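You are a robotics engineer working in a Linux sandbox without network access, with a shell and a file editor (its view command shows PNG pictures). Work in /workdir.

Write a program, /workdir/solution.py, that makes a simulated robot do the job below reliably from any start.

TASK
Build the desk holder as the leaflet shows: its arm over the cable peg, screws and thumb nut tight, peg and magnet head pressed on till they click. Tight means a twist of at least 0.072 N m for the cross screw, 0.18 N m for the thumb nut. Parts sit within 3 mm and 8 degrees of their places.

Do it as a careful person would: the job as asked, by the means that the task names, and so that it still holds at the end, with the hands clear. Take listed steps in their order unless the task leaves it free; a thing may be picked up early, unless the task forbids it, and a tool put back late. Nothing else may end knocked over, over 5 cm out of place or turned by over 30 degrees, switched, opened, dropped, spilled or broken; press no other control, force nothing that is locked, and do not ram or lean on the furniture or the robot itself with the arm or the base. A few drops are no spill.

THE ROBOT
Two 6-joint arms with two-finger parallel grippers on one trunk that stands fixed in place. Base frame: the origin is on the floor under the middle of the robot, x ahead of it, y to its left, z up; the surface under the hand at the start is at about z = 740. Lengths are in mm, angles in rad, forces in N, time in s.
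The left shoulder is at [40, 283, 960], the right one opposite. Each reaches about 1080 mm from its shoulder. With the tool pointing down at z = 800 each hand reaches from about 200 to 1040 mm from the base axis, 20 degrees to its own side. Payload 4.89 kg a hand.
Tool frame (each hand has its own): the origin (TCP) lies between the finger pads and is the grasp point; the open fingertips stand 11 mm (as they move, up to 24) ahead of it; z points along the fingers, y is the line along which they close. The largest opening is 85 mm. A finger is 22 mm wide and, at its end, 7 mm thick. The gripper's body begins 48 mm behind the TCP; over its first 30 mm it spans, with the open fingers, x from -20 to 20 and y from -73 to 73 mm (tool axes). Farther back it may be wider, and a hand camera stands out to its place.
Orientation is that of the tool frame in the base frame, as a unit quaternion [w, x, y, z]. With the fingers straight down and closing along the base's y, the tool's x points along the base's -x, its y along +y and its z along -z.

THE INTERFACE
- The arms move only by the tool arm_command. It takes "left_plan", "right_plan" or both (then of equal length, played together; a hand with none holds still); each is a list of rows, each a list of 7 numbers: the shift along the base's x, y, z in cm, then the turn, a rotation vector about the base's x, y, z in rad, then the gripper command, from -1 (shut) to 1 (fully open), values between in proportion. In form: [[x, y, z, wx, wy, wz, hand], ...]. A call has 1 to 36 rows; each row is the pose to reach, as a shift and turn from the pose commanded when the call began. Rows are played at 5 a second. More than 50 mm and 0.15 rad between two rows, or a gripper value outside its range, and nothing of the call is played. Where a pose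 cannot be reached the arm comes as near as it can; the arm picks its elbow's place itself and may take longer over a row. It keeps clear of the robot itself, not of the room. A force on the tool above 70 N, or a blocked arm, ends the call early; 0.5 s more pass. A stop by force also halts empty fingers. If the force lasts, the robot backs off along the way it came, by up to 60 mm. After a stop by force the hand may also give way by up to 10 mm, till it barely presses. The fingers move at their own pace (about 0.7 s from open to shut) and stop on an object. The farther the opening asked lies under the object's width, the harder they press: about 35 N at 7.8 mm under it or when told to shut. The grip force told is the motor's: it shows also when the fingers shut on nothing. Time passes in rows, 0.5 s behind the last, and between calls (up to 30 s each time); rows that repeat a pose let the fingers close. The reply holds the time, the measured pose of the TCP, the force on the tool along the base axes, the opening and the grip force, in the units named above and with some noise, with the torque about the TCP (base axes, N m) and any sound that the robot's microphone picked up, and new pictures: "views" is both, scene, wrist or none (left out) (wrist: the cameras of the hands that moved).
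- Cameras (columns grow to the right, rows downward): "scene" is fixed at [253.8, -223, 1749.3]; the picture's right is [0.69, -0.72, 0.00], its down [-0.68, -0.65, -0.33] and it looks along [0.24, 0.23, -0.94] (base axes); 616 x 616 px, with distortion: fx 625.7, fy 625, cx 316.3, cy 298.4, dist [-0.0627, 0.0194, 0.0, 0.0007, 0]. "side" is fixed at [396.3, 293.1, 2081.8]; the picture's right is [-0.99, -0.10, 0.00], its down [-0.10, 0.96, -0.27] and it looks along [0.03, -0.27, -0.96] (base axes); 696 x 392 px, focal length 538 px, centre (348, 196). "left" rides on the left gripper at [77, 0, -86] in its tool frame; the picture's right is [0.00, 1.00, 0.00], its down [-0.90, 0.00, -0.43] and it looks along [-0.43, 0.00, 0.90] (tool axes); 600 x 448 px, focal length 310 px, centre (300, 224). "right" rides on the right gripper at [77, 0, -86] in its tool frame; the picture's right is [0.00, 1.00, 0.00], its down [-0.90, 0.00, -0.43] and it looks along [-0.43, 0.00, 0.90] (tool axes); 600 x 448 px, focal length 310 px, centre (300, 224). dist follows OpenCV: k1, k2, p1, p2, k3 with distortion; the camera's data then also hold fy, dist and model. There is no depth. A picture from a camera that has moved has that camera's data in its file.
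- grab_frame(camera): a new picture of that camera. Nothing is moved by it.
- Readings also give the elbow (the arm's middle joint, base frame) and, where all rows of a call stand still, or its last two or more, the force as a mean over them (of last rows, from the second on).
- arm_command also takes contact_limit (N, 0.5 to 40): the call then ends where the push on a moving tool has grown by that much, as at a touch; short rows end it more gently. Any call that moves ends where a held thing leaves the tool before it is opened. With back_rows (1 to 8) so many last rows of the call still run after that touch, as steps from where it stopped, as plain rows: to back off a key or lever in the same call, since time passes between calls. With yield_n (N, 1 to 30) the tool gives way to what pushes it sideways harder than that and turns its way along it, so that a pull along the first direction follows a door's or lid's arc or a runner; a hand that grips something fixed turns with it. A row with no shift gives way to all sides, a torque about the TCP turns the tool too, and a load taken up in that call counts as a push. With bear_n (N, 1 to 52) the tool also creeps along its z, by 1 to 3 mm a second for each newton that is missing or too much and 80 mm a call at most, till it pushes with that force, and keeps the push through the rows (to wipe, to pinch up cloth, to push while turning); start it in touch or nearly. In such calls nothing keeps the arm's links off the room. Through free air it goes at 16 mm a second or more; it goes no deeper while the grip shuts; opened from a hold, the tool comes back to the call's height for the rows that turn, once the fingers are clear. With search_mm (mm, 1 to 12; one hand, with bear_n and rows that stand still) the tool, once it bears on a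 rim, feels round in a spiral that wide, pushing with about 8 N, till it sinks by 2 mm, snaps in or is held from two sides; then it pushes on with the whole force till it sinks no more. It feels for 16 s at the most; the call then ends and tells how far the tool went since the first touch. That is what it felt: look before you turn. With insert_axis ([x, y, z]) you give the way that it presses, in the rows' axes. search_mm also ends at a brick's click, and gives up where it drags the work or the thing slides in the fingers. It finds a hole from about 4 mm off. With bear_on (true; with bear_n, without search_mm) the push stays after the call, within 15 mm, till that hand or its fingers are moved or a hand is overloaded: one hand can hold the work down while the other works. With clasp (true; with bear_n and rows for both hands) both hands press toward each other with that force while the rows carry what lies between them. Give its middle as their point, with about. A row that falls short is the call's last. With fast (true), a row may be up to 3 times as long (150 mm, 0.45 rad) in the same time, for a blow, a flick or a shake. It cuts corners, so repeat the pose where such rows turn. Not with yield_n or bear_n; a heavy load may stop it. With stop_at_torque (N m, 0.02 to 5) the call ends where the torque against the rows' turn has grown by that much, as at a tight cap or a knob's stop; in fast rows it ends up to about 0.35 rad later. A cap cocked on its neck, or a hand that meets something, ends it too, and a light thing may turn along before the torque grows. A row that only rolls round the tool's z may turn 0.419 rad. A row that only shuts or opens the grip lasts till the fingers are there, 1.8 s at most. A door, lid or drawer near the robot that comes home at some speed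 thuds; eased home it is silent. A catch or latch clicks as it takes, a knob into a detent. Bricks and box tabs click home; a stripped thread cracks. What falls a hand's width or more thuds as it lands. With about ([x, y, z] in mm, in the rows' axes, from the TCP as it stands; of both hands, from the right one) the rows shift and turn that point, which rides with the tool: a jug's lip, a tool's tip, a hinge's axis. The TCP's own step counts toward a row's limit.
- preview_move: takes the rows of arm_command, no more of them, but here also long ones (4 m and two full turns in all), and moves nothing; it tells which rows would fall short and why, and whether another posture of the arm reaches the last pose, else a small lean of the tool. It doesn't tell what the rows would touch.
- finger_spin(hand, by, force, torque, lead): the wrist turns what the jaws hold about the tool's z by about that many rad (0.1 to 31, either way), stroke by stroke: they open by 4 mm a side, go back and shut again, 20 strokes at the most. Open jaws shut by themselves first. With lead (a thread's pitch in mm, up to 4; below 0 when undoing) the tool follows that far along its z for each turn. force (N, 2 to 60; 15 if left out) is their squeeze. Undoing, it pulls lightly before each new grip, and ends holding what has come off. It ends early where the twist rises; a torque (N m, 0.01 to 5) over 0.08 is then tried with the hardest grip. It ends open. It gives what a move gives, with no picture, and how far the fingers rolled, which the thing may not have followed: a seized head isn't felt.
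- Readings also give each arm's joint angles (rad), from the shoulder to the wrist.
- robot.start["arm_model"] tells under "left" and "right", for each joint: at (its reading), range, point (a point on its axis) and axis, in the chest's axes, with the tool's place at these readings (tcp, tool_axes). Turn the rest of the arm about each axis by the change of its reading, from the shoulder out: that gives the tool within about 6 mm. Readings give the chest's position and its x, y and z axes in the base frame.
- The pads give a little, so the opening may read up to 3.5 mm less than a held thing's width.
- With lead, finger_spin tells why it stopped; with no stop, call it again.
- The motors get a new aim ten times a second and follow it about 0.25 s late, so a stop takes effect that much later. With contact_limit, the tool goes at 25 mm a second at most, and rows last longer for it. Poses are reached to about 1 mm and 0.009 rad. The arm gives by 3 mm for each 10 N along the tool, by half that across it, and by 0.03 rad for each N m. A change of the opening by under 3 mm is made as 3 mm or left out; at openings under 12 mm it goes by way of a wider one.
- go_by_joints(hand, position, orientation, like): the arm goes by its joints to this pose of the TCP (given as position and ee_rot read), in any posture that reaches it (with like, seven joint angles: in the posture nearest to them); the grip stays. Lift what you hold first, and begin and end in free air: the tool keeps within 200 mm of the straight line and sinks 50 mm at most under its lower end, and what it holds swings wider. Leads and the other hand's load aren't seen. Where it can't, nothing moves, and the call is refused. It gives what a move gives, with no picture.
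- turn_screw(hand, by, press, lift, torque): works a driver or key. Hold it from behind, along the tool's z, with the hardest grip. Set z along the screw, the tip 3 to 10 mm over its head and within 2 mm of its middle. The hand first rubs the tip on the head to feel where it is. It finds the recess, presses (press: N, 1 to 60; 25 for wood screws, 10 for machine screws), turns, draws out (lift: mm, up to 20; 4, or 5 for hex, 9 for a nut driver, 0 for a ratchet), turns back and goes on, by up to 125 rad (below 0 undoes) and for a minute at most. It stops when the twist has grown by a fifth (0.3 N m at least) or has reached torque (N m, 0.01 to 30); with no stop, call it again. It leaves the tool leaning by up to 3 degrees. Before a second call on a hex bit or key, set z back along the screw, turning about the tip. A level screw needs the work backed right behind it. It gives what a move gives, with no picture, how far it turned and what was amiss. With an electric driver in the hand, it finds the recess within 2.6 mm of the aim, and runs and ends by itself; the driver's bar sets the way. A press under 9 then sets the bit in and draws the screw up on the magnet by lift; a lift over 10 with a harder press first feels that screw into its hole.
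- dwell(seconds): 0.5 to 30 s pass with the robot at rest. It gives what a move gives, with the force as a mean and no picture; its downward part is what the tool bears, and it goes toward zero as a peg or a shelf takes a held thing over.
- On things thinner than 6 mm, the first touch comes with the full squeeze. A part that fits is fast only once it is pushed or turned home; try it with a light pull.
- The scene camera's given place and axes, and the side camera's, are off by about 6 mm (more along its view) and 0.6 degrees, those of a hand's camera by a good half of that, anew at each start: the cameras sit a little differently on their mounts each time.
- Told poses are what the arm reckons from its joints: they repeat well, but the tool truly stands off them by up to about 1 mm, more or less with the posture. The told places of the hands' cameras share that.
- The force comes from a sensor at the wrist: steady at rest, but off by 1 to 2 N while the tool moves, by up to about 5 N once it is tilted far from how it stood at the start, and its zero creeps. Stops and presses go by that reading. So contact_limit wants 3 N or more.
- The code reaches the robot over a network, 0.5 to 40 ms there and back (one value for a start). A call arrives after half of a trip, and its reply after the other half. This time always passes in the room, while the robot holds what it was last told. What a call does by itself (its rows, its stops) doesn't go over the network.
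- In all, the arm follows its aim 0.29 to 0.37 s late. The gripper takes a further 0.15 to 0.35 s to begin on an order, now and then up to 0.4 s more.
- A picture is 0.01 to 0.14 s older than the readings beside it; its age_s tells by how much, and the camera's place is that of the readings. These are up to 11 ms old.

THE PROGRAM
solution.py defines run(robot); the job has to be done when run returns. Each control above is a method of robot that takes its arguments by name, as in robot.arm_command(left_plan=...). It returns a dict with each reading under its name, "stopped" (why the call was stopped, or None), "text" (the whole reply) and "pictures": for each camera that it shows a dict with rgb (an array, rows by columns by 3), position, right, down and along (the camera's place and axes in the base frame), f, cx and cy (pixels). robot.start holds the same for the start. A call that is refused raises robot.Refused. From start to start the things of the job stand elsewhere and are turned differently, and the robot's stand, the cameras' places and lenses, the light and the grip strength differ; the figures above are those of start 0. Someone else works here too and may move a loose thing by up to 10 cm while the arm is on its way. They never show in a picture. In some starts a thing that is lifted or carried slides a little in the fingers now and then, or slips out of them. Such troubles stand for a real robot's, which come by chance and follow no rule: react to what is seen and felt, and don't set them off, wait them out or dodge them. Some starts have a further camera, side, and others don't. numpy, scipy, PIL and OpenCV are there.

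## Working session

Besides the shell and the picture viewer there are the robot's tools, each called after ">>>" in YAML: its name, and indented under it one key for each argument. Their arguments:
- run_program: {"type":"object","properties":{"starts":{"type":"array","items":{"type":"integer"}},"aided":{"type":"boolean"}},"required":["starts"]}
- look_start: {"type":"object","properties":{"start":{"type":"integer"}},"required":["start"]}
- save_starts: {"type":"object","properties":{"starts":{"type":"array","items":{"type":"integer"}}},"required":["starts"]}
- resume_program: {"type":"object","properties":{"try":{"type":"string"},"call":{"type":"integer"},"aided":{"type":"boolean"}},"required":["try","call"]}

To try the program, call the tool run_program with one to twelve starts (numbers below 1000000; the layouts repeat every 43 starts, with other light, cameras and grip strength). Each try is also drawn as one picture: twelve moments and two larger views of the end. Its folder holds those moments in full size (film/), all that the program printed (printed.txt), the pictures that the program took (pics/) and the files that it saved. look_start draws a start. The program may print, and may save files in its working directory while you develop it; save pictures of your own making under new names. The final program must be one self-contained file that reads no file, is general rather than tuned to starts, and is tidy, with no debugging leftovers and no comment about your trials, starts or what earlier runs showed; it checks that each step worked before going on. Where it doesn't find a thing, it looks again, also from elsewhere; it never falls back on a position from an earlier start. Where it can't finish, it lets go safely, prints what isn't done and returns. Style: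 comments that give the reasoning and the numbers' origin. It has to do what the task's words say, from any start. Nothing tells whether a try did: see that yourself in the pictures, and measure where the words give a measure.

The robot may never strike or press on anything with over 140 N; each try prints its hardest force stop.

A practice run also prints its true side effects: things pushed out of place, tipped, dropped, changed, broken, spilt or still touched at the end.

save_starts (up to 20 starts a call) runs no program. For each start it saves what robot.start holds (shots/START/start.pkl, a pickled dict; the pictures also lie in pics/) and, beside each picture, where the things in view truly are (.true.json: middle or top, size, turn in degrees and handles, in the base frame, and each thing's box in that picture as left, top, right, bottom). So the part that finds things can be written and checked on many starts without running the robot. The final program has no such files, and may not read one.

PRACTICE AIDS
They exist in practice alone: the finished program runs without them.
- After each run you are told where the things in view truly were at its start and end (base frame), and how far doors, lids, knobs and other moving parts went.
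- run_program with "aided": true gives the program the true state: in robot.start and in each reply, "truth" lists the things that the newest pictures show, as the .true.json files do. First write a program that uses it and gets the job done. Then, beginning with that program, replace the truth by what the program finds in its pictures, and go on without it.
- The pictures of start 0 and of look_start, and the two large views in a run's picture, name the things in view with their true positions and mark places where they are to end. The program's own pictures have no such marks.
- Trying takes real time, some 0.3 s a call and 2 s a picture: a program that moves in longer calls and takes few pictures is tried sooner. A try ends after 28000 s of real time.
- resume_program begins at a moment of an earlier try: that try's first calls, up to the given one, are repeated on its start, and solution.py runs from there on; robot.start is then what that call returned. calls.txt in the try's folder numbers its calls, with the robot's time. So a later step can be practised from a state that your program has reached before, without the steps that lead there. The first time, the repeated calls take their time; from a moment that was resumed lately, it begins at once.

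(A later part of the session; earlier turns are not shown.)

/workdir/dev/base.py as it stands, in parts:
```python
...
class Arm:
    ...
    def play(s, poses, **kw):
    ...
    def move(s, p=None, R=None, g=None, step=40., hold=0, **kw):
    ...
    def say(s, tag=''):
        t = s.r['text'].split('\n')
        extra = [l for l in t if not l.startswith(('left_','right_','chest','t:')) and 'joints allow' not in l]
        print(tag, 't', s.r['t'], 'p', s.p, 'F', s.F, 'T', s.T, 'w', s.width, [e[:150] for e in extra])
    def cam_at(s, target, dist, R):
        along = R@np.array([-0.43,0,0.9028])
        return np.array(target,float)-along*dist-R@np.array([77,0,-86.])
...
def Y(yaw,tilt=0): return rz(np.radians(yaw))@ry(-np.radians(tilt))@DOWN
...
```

```bash
cd /workdir && ls && ls dev runs && cat dev/base.py
```

```text
dev
mont.py
pics
runs
shots
solution.py
start0
tab.py
v
dev:
base.py
cal.py
cal11.npy
e1.py
e2.py
e3.py
e3h.py
e4.py
e5.py
geo.py

runs:
003_start3
004_start11
005_start11
006_start11
007_start11
008_start11
009_start11
010_start11
011_start11
012_start10
012_start18
012_start22
012_start25
012_start35
012_start4
012_start7
012_start9
import numpy as np, cv2, pickle
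from scipy.spatial.transform import Rotation as Rot
DOWN = np.diag([-1., 1., -1.])
def rz(a): return Rot.from_rotvec([0,0,a]).as_matrix()
def ry(a): return Rot.from_rotvec([0,a,0]).as_matrix()
def rx(a): return Rot.from_rotvec([a,0,0]).as_matrix()
def quat2R(q): return Rot.from_quat([q[1],q[2],q[3],q[0]]).as_matrix()
class Arm:
    def __init__(s, robot, name):
        s.robot, s.name = robot, name
        s.read(robot.start)
        s.cp, s.cR = s.p.copy(), s.R.copy()
        s.g = min(85., s.width)
    def read(s, r):
        n = s.name
        s.r = r
        s.p = np.array(r[n+'_position'], float); s.R = quat2R(r[n+'_ee_rot'])
        s.F = np.array(r[n+'_ft_force'], float); s.T = np.array(r[n+'_torque'], float)
        s.width = r[n+'_gripper_width']; s.gf = r[n+'_finger_force']
    def play(s, poses, **kw):
        rows = [[*((p-s.cp)/10), *Rot.from_matrix(R@s.cR.T).as_rotvec(), g/42.5-1] for p,R,g in poses]
        r = s.robot.arm_command(**{s.name+'_plan': [[float(x) for x in w] for w in rows]}, **kw)
        s.read(r)
        s.g = poses[-1][2]
        if r['stopped']:
            s.cp, s.cR = s.p.copy(), s.R.copy()
        else: s.cp, s.cR = poses[-1][0].copy(), poses[-1][1].copy()
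        return r
    def move(s, p=None, R=None, g=None, step=40., hold=0, **kw):
        p = s.cp if p is None else np.array(p, float); R = s.cR if R is None else R; g = s.g if g is None else g
        rv = Rot.from_matrix(R@s.cR.T).as_rotvec()
        n = max(1, int(np.ceil(np.linalg.norm(p-s.cp)/step)), int(np.ceil(np.linalg.norm(rv)/0.14)))
        poses = [(s.cp+(p-s.cp)*i/n, Rot.from_rotvec(rv*i/n).as_matrix()@s.cR, g) for i in range(1,n+1)]
        poses += [poses[-1]]*hold
        for i in range(0, len(poses), 36):
            r = s.play(poses[i:i+36], **kw)
            if r['stopped']: break
        return r
    def snap(s, name):
        r = s.robot.grab_frame(camera=s.name)
        P = dict(r['pictures'][s.name]); P['tp']=s.p; P['tR']=s.R; P['width']=s.width
        pickle.dump(P, open(name+'.pkl','wb'))
        return P
    def say(s, tag=''):
        t = s.r['text'].split('\n')
        extra = [l for l in t if not l.startswith(('left_','right_','chest','t:')) and 'joints allow' not in l]
        print(tag, 't', s.r['t'], 'p', s.p, 'F', s.F, 'T', s.T, 'w', s.width, [e[:150] for e in extra])
    def cam_at(s, target, dist, R):
        along = R@np.array([-0.43,0,0.9028])
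        return np.array(target,float)-along*dist-R@np.array([77,0,-86.])
    def exact(s, p, R=None, **kw):
        R = s.cR if R is None else R
        s.move(p, R, hold=1, **kw)
        s.cp = s.p.copy(); s.cR = s.R.copy()
        s.move(p, R)
    def still(s, n=3, **kw):
        r = s.play([(s.cp, s.cR, s.g)]*n, **kw)
        if 'bear_n' in kw: s.cp = s.p.copy(); s.cR=s.R.copy()
        return r
np.set_printoptions(suppress=True, precision=2, linewidth=200)
def tip(w): return np.sqrt(57.15**2-(w/2-5.2)**2)-32.3
def Y(yaw,tilt=0): return rz(np.radians(yaw))@ry(-np.radians(tilt))@DOWN
Z=np.array([0,0,1.])
```

```bash
cd /workdir && cat dev/geo.py && cat dev/cal.py && cat mont.py && cat tab.py && cat dev/e5.py && cat dev/e3h.py
```

```text
import numpy as np,cv2,pickle
def cam(P): return np.array(P['position'],float), np.array([P['right'],P['down'],P['along']],float)
def proj(P,X):
    c,M=cam(P); q=(np.asarray(X,float)-c)@M.T
    return np.stack([P['cx']+P['f']*q[...,0]/q[...,2],P['cy']+P['f']*q[...,1]/q[...,2]],-1)
def back(P,uv,z):
    c,M=cam(P); uv=np.asarray(uv,float)
    d=np.stack([(uv[...,0]-P['cx'])/P['f'],(uv[...,1]-P['cy'])/P['f'],np.ones(uv.shape[:-1])],-1)@M
    return c+d*((z-c[2])/d[...,2])[...,None]
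def plane(P,o,u,v,ur,vr,res,grid=None):
    U,V=np.meshgrid(np.arange(ur[0],ur[1],res),np.arange(vr[0],vr[1],res))
    X=np.array(o,float)+U[...,None]*np.array(u,float)+V[...,None]*np.array(v,float)
    m=proj(P,X).astype(np.float32)
    im=cv2.remap(P['rgb'],m[...,0],m[...,1],cv2.INTER_CUBIC)
    if grid:
        for a in range(int(np.ceil(ur[0]/grid))*grid,int(ur[1]),grid):
            for b in range(int(np.ceil(vr[0]/grid))*grid,int(vr[1]),grid):
                cv2.circle(im,(int(round((a-ur[0])/res)),int(round((b-vr[0])/res))),1,(255,255,0) if a and b else (255,0,255),-1)
            if a%(2*grid)==0: cv2.putText(im,str(a),(int((a-ur[0])/res)-8,10),0,0.35,(255,255,0),1)
        for b in range(int(np.ceil(vr[0]/grid))*grid,int(vr[1]),grid):
            if b%(2*grid)==0: cv2.putText(im,str(b),(0,int((b-vr[0])/res)+4),0,0.35,(255,255,0),1)
    return im
def ld(f): return pickle.load(open(f,'rb'))
def fix(P,x):
    from scipy.spatial.transform import Rotation as Rot
    c,M=cam(P); Q=dict(P); Q['position']=c+P['tR']@x[:3]; Q['right'],Q['down'],Q['along']=M@Rot.from_rotvec(P['tR']@x[3:6]).as_matrix().T; Q['cx']=299.5; Q['cy']=223.5; Q['f']=P['f']*(1+x[12]); return Q
def gam(P,g=.6):
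    Q=dict(P); Q['rgb']=(255*(P['rgb']/255.)**g).astype(np.uint8); return Q
import sys; sys.path.insert(0,'dev'); sys.path.insert(0,'.')
from geo import *; from mont import *
from scipy.optimize import least_squares
from scipy.spatial.transform import Rotation as Rot
from scipy import ndimage as ndi
LAB=np.array([[-125,-60,11,56],[-66,-220,11,56],[-63,-130,11,39],[20.5,-130,11,23],[25,-230,11,67],[-129,160,11,61],[-44,145,11,39],[40,150,11,39],[138,200,18,113]],float)
def meas(P,O,l):
    res=.25; m=9
    c=O+[l[0],l[1],0]
    cs=proj(P,c+np.array([[a*(l[2]/2+4),b*(l[3]/2+4),0] for a in(-1,1) for b in(-1,1)]))
    if cs.min()<0 or cs[:,0].max()>599 or cs[:,1].max()>447: return
    im=plane(P,c,[0,1,0],[1,0,0],(-l[3]/2-m,l[3]/2+m),(-l[2]/2-m,l[2]/2+m),res)[...,0].astype(np.float32)
    bg=np.median(np.r_[im[0],im[-1],im[:,0],im[:,-1]]); hi=np.percentile(im,96)
    if hi<bg*1.4+15: return
    M=(im>(bg+hi)/2).astype(np.uint8); M=cv2.morphologyEx(M,cv2.MORPH_CLOSE,np.ones((13,13)))
    cn=max(cv2.findContours(M,cv2.RETR_EXTERNAL,cv2.CHAIN_APPROX_NONE)[0],key=cv2.contourArea)
    h=cv2.convexHull(cn); (cx,cy),(w,hh),a=cv2.minAreaRect(h); d=sorted([w*res,hh*res])
    if abs(d[0]-l[2])>2 or abs(d[1]-l[3])>2.5 or cv2.contourArea(h)<.9*w*hh: return
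    mo=cv2.moments(h); cx,cy=mo['m10']/mo['m00'],mo['m01']/mo['m00']
    X=c+[cy*res-l[2]/2-m,cx*res-l[3]/2-m,0]
    return proj(P,X),d
C0=np.array([77,0,-86.]); M0=np.array([[0,1,0],[-.9028,0,-.43],[-.43,0,.9028]])
def mounted(P,x):
    Q=dict(P); Q['position']=P['tp']+P['tR']@(C0+x[:3]); M=M0@Rot.from_rotvec(x[3:6]).as_matrix().T@P['tR'].T
    Q['right'],Q['down'],Q['along']=M; Q['cx']=299.5; Q['cy']=223.5; return Q
if __name__=='__main__':
    np.set_printoptions(suppress=True,linewidth=200)
    O=np.array([485,70,752.])
    obs=[]
    for h,hn in enumerate(['right','left']):
        for k in range(14):
            P=ld(f'runs/004_start11/cal_{hn}_{k:02d}.pkl')
            c,M=cam(P)
            for i,l in enumerate(LAB):
                r=meas(P,O,l)
                if r: obs.append((h,k,i,P,*r))
            if k<4: print((P['tR'].T@(c-P['tp'])).round(2),Rot.from_matrix(M0.T@M@P['tR']).as_rotvec().round(4))
    for i in range(9): print(i,np.median([o[5] for o in obs if o[2]==i] or [0],0))
    def told(P,x):
        c,M=cam(P); Q=dict(P); Q['position']=c+P['tR']@x[:3]; Q['right'],Q['down'],Q['along']=M@Rot.from_rotvec(P['tR']@x[3:6]).as_matrix().T; Q['cx']=299.5; Q['cy']=223.5; Q['f']=P['f']*(1+x[12]); return Q
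    def f(x):
        r=[]
        for h,k,i,P,uv,d in obs:
            y=x[h*13:h*13+13]
            X=O+y[6:9]+Rot.from_rotvec(y[9:12]).apply([*(LAB[i,:2]+x[26+2*i:28+2*i]),0])
            r.append(proj(told(P,y),X)-uv)
        return np.r_[np.ravel(r),x[26:]*.02,x[[11,24]]*100,x[[6,7,19,20]]*.1]
    s=least_squares(f,np.zeros(44),loss='soft_l1',f_scale=.3,x_scale='jac')
    print(s.x[:26].reshape(2,13).round(4)); print((LAB[:,:2]+s.x[26:].reshape(-1,2)).round(2))
    r=s.fun[:2*len(obs)].reshape(-1,2)
    for h in range(2):
        for k in range(14):
            q=np.array([r[j] for j,o in enumerate(obs) if o[:2]==(h,k)])
            if len(q): print(h,k,len(q),q.mean(0).round(2),q.std(0).round(2))
    np.save('dev/cal11.npy',s.x[:26].reshape(2,13))
import sys,pickle,cv2,numpy as np
from PIL import Image
def load(f):
    return pickle.load(open(f,'rb'))['rgb'] if f.endswith('.pkl') else np.array(Image.open(f).convert('RGB'))
def mont(ims,cols,scale=1,out='v/o.png',crop=None,labels=None):
    ims=[load(f) if isinstance(f,str) else f for f in ims]
    if crop: ims=[i[crop[1]:crop[3],crop[0]:crop[2]] for i in ims]
    ims=[cv2.resize(np.ascontiguousarray(i),None,fx=scale,fy=scale,interpolation=cv2.INTER_CUBIC if scale>1 else cv2.INTER_AREA) for i in ims]
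    h=max(i.shape[0] for i in ims); w=max(i.shape[1] for i in ims)
    W=np.zeros((h*((len(ims)+cols-1)//cols),w*cols,3),np.uint8)
    for k,i in enumerate(ims):
        if i.ndim==2: i=np.dstack([i]*3)
        if labels: i=i.copy(); cv2.putText(i,str(labels[k]),(3,14),0,0.5,(255,255,0),1)
        W[k//cols*h:k//cols*h+i.shape[0],k%cols*w:k%cols*w+i.shape[1]]=i
    Image.fromarray(W).save(out)
if __name__=='__main__':
    a=sys.argv[1:]; crop=None
    if a[0].startswith('crop='): crop=list(map(int,a[0][5:].split(','))); a=a[1:]
    mont(a[2:],int(a[0]),float(a[1]),crop=crop,labels=[f.split('/')[-1] for f in a[2:]])
import json,glob,pickle,numpy as np
def truth(s):
    T={}
    for f in glob.glob(f'shots/{s}/pics/*.true.json'):
        for t in json.load(open(f))['things']:
            k=t['name']
            if k=='cross screw':
                T.setdefault(k,[])
                if not any(t['centre']==u['centre'] for u in T[k]): T[k].append(t)
            else: T[k]=t
    return T
if __name__=='__main__':
  names=set(); fx={}
  for s in range(40):
    T=truth(s); names|=set(T)
    d=pickle.load(open(f'shots/{s}/start.pkl','rb'))
    B=T.get('weighted base') or dict(centre=[T['holder arm']['centre'][0]-35,T['holder arm']['centre'][1]+130],yaw=-90,foot_top_z=[752]); P=T.get('desk holder pallet',dict(centre=[B['centre'][0]-40,B['centre'][1],0],yaw=B['yaw'],foot_top_z=[B['foot_top_z'][0]-12,0],size=0)); a=np.radians(P['yaw']+90); R=np.array([[np.cos(a),-np.sin(a)],[np.sin(a),np.cos(a)]])
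    def rel(t):
        q=R.T@(np.array(t['centre'][:2])-P['centre'][:2]); return '(%4d %4d %3d y%4d t%d)'%(q[0],q[1],t['centre'][2]-P['foot_top_z'][0],(t['yaw']-P['yaw']-90+180)%360-180,t['tilt'])
    print(s,P['centre'],P['yaw'],P['foot_top_z'],len(d['pictures']),d['left_position'],d['right_position'])
    print('    ',' '.join(k.split()[-1]+rel(T[k]) for k in ['flanged column','foot cover','thumb nut','magnet head','cable peg'] if k in T))
    for k in ['weighted base','holder arm','nylon washer','cross screwdriver','desk holder leaflet','green-sealed box']:
        if k in T: fx.setdefault(k,set()).add(rel(T[k]))
  print(names); print(fx)
def run(robot):
    L, Rr = Arm(robot,'left'), Arm(robot,'right')
    park={'left':[400,640,1150],'right':[400,-640,1150]}
    L.move(park['left']); L.say()
    T={}
    def snap(A,n):
        r=robot.grab_frame(camera=A.name); P=dict(r['pictures'][A.name]); P['tp']=np.array(r[A.name+'_position']); P['tR']=quat2R(r[A.name+'_ee_rot']); P['width']=A.width; P['truth']=r['truth']
        pickle.dump(P,open(n+'.pkl','wb'))
        for t in r['truth']: T[t['name']]=t
    for t in robot.start['truth']: T[t['name']]=t
    Rr.move([600,0,1200],Y(0,-25)); snap(Rr,'over')
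    O=np.array(T['weighted base']['centre'])-[40,0,6]; pickle.dump(O,open('O.pk','wb'))
    print(robot.preview_move(right_plan=[[0,0,-20,0,0,0,1],[60,0,-20,0,0,0,1],[0,0,0,0,0,0,1]]))
    print(robot.preview_move(right_plan=[[0,0,-20,0,0,0,1]]))
    for A,sg in ((Rr,-1),(L,1)):
        for k,(p,yaw,tilt) in enumerate([([100,sg*170,260],0,-25),([0,0,250],-sg*90,0),([0,0,250],0,0),([0,0,250],sg*90,0)]):
            A.move(O+p,Y(yaw,tilt),hold=1); snap(A,f'cal_{A.name}_{k}')
        A.move(O+[0,0,330],Y(0))
        c=np.array(T['flanged column']['centre'])
        name,pt,ah,w=('holder arm',O+[100.5,-130,13],19,24) if A is Rr else ('cross screwdriver',O+[18,255,0],176,31)
        if np.hypot(*(c-pt+[30,0,0])[:2])>100 or A is L:
            p=pt+Z*ah; A.move([p[0],p[1],1082],g=w+14); A.move(p+Z*25,hold=1); A.move(p,step=10); A.move(g=0,hold=3); A.move(p+Z*30,step=8); A.move([p[0],p[1],1100])
            for k in range(8):
                snap(A,f'carry_{A.name}_{k}'); t=T[name]; print(name,A.r['t'],(np.array(t['centre'])-A.p).round(0),t['tilt'],A.width,A.r['stopped'])
                if A.width<5: break
                q=O+[0,-sg*50,348]; s=np.r_[p[:2],1100]
                A.play([(s+(q-s)*np.sin(np.pi*i/16)**2+Z*40*np.sin(np.pi*i/8)**2,A.cR,0) for i in range(1,17)],fast=True)
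            if A.width>5: A.move(p+Z*80,hold=1); A.move(p,step=4,contact_limit=6); A.move(g=w+14,hold=2); A.move([p[0],p[1],1100])
            else: A.say()
        A.move(park[A.name],g=85)
    if O[0]==585:
        Rr.move([450,-100,1150],Y(0)); RB=Y(-90,64.5); L.move(L.cam_at([440,-100,1250],330,RB),RB,hold=2); snap(L,'grip_side'); pickle.dump((Rr.p,Rr.R),open('grip_side.pk','wb'))
        Rr.move(R=Y(-90),hold=2); snap(L,'grip_front'); pickle.dump((Rr.p,Rr.R),open('grip_front.pk','wb'))
O=np.array([485,70,752.])
park={'left':[450,520,1100],'right':[450,-520,1100]}
def pick(A,name,pt,ahead,R,w,extra=14):
    p=np.array(pt,float)-R[:,2]*ahead
    A.move([p[0],p[1],1080],R,g=min(85,w+extra)); A.exact(p+Z*25,R); A.move(p,step=10); A.say('at '+name); A.snap(name+'_pre')
    A.move(g=0,hold=3); A.say('grip'); 
    A.move(p+Z*30,step=8); A.say('lift'); A.snap(name+'_held'); A.move([p[0],p[1],1080])

import time
def tr(robot,cam,*names):
    r=robot.grab_frame(camera=cam)
    for t in r['truth']:
        if any(t['name'].endswith(n) for n in names): print('   ',t['name'],t['centre'],t['yaw'],t['tilt'],t['foot_top_z'])
```

```bash
cd /workdir && ls runs/012_start25 runs/012_start25/* | head -40; cat runs/012_start25/printed.txt | head -30; python3 mont.py 3 1 shots/2/pics/*scene.png shots/25/pics/*scene.png shots/4/pics/*scene.png
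```

```text
runs/012_start25/calls.txt
runs/012_start25/film.png
runs/012_start25/printed.txt
runs/012_start25/solution.py

runs/012_start25:
calls.txt
film
film.png
pics
printed.txt
solution.py

runs/012_start25/film:
00_0s.png
01_0s.png
02_0s.png
03_5s.png
04_5s.png
05_5s.png
06_5s.png
07_5s.png
08_5s.png
09_5s.png
10_5s.png
11_5s.png

runs/012_start25/pics:
000_left.json
000_left.png
000_right.json
000_right.png
000_scene.json
000_scene.png
000_side.json
000_side.png
003_right.json
003_right.png
 t 2.5 p [ 398.9  640.1 1150.2] F [-0.1 -0.1 -0.1] T [0.04 0.   0.01] w 85.2 []
Traceback (most recent call last):
  File "solution.py", line 74, in run
    Rr.move([600,0,1200],Y(0,-25)); snap(Rr,'over')
                                    ~~~~^^^^^^^^^^^
  File "solution.py", line 70, in snap
    r=robot.grab_frame(camera=A.name); P=dict(r['pictures'][A.name]); P['tp']=np.array(r[A.name+'_position']); P['tR']=quat2R(r[A.name+'_ee_rot']); P['width']=A.width; P['truth']=r['truth']
                                                                                       ~^^^^^^^^^^^^^^^^^^^^
KeyError: 'right_position'
```

View /workdir/v/o.png

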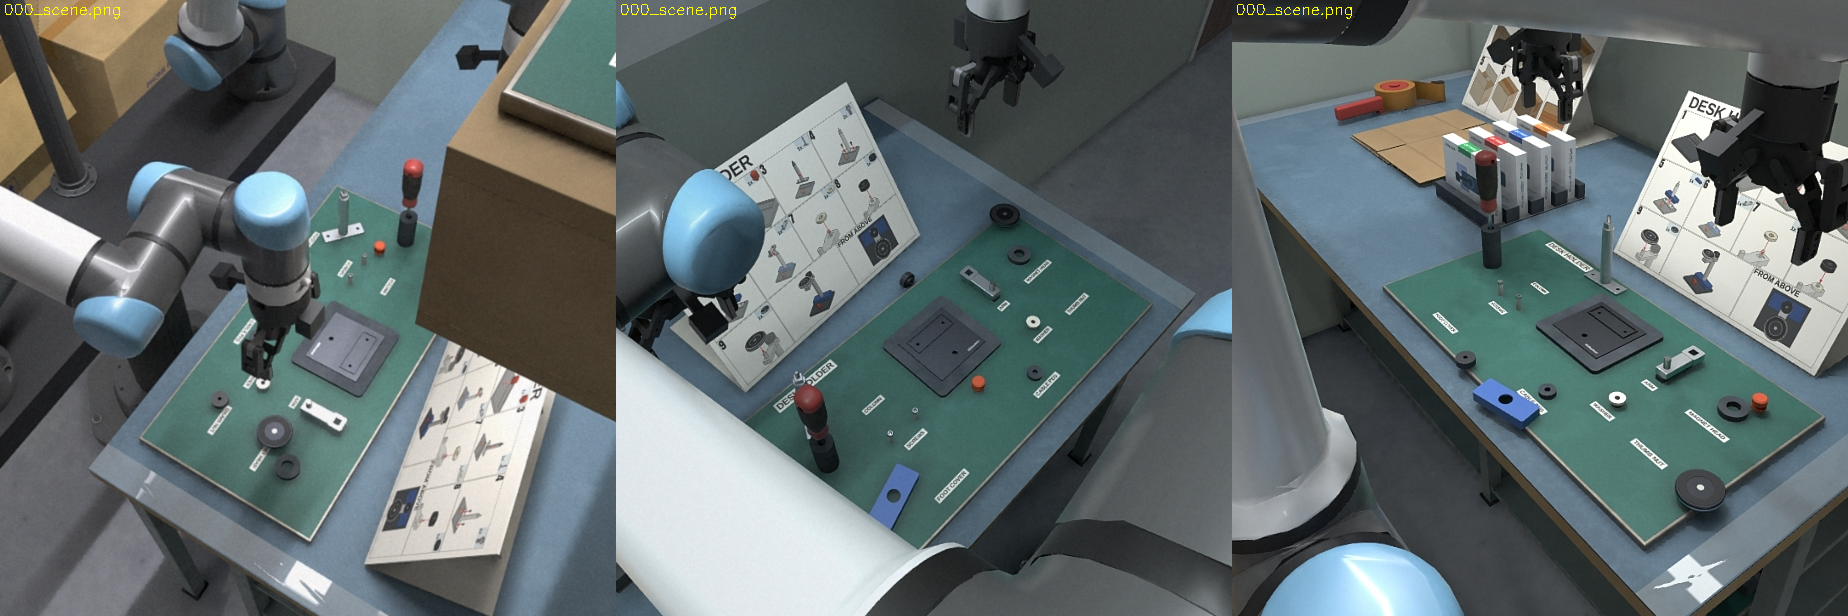

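```bash
cd /workdir && cat > dev/e5.py <<'EOF'
def run(robot):
    L, Rr = Arm(robot,'left'), Arm(robot,'right')
    park={'left':[400,640,1150],'right':[400,-640,1150]}
    L.move(park['left'])
    T={}
    def snap(A,n):
        r=robot.grab_frame(camera=A.name); P=dict(r['pictures'][A.name]); P['tp']=A.p; P['tR']=A.R; P['width']=A.width; P['truth']=r['truth']
        pickle.dump(P,open(n+'.pkl','wb'))
        for t in r['truth']: T[t['name']]=t
    for t in robot.start['truth']: T[t['name']]=t
    Rr.move([520,0,1180],Y(0,-15),hold=1); snap(Rr,'over')
    O=np.array(T['weighted base']['centre'])-[40,0,6]; pickle.dump(O,open('O.pk','wb'))
    if O[0]==585:
        print(robot.preview_move(right_plan=[[0,0,-20,0,0,0,1],[60,0,-20,0,0,0,1],[0,0,0,0,0,0,1]]))
        print(robot.preview_move(right_plan=[[0,0,-20,0,0,0,1]]))
    for k,y in enumerate([-350,-150]):
        Rr.move([O[0]+20,y,1200],Y(0,115),hold=1); snap(Rr,f'shelf{k}')
    Rr.move([O[0],-150,1100],Y(0))
    for A,sg in ((Rr,-1),(L,1)):
        for k,(p,yaw,tilt) in enumerate([([-50,sg*170,260],0,-25),([0,0,250],-sg*90,0),([0,0,250],0,0),([0,0,250],sg*90,0)]):
            A.move(O+p,Y(yaw,tilt),hold=1); snap(A,f'cal_{A.name}_{k}')
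        A.move(O+[0,0,330],Y(0))
        c=np.array(T['flanged column']['centre'])
        name,pt,ah,w=('holder arm',O+[100.5,-130,13],19,24) if A is Rr else ('cross screwdriver',O+[18,255,0],176,31)
        if np.hypot(*(c-pt+[30,0,0])[:2])>100 or A is L:
            p=pt+Z*ah; A.move([p[0],p[1],1082],g=w+14); A.move(p+Z*25,hold=1); A.move(p,step=10); A.move(g=0,hold=3); A.move(p+Z*30,step=8); A.move([p[0],p[1],1100])
            out=[]
            for k in range(8):
                snap(A,f'carry_{A.name}_{k}'); t=T[name]; out.append('%d %d %d/%d'%(*(np.array(t['centre'])-A.p).round(0),t['tilt']))
                if A.width<5: break
                q=O+[0,-sg*50,348]; s=np.r_[p[:2],1100]
                A.play([(s+(q-s)*np.sin(np.pi*i/16)**2+Z*40*np.sin(np.pi*i/8)**2,A.cR,0) for i in range(1,17)],fast=True)
            print(name,out)
            if A.width>5: A.move(p+Z*80,hold=1); A.move(p,step=4,contact_limit=6); A.move(g=w+14,hold=2); A.move([p[0],p[1],1100])
            else: A.say()
        A.move(park[A.name],g=85)
    if O[0]==585:
        Rr.move([450,-100,1150],Y(0)); RB=Y(-90,64.5); L.move(L.cam_at([440,-100,1250],330,RB),RB,hold=2); snap(L,'grip_side'); pickle.dump((Rr.p,Rr.R),open('grip_side.pk','wb'))
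        Rr.move(R=Y(-90),hold=2); snap(L,'grip_front'); pickle.dump((Rr.p,Rr.R),open('grip_front.pk','wb'))
EOF
cat dev/base.py dev/e5.py > solution.py; python3 tab.py | grep -v '^ ' | awk '{print $1,$2,$3}' | tr '\n' ';'
```

```text
0 [535.0, -30.0,;1 [435.0, -30.0,;2 [485.0, -30.0,;3 [535.0, -30.0,;4 [535.0, -30.0,;5 [485.0, 70.0,;6 [585.0, 20.0,;7 [585.0, -30.0,;8 [435.0, 70.0,;9 [385.0, 20.0,;10 [435.0, 70.0,;11 [485.0, 70.0,;12 [435.0, -80.0,;13 [535.0, 120.0,;14 [535.0, -80.0,;15 [535.0, -80.0,;16 [435.0, -30.0,;17 [485.0, 20.0,;18 [535.0, 20.0,;19 [585.0, 20.0,;20 [485.0, 120.0,;21 [485.0, -30.0,;22 [485.0, 120.0,;23 [535.0, -30.0,;24 [435.0, 70.0,;25 [435.0, 20.0,;26 [535.0, -80.0,;27 [435.0, -80.0,;28 [435.0, 70.0,;29 [435.0, -30.0,;30 [485.0, 20.0,;31 [535.0, -30.0,;32 [385.0, -80.0,;33 [585.0, -30.0,;34 [485.0, -30.0,;35 [435.0, 70.0,;36 [385.0, 120.0,;37 [435.0, 70.0,;38 [485.0, 20.0,;39 [435.0, 70.0,;{'holder arm', 'blue-sealed;{'weighted base': {'(;
```

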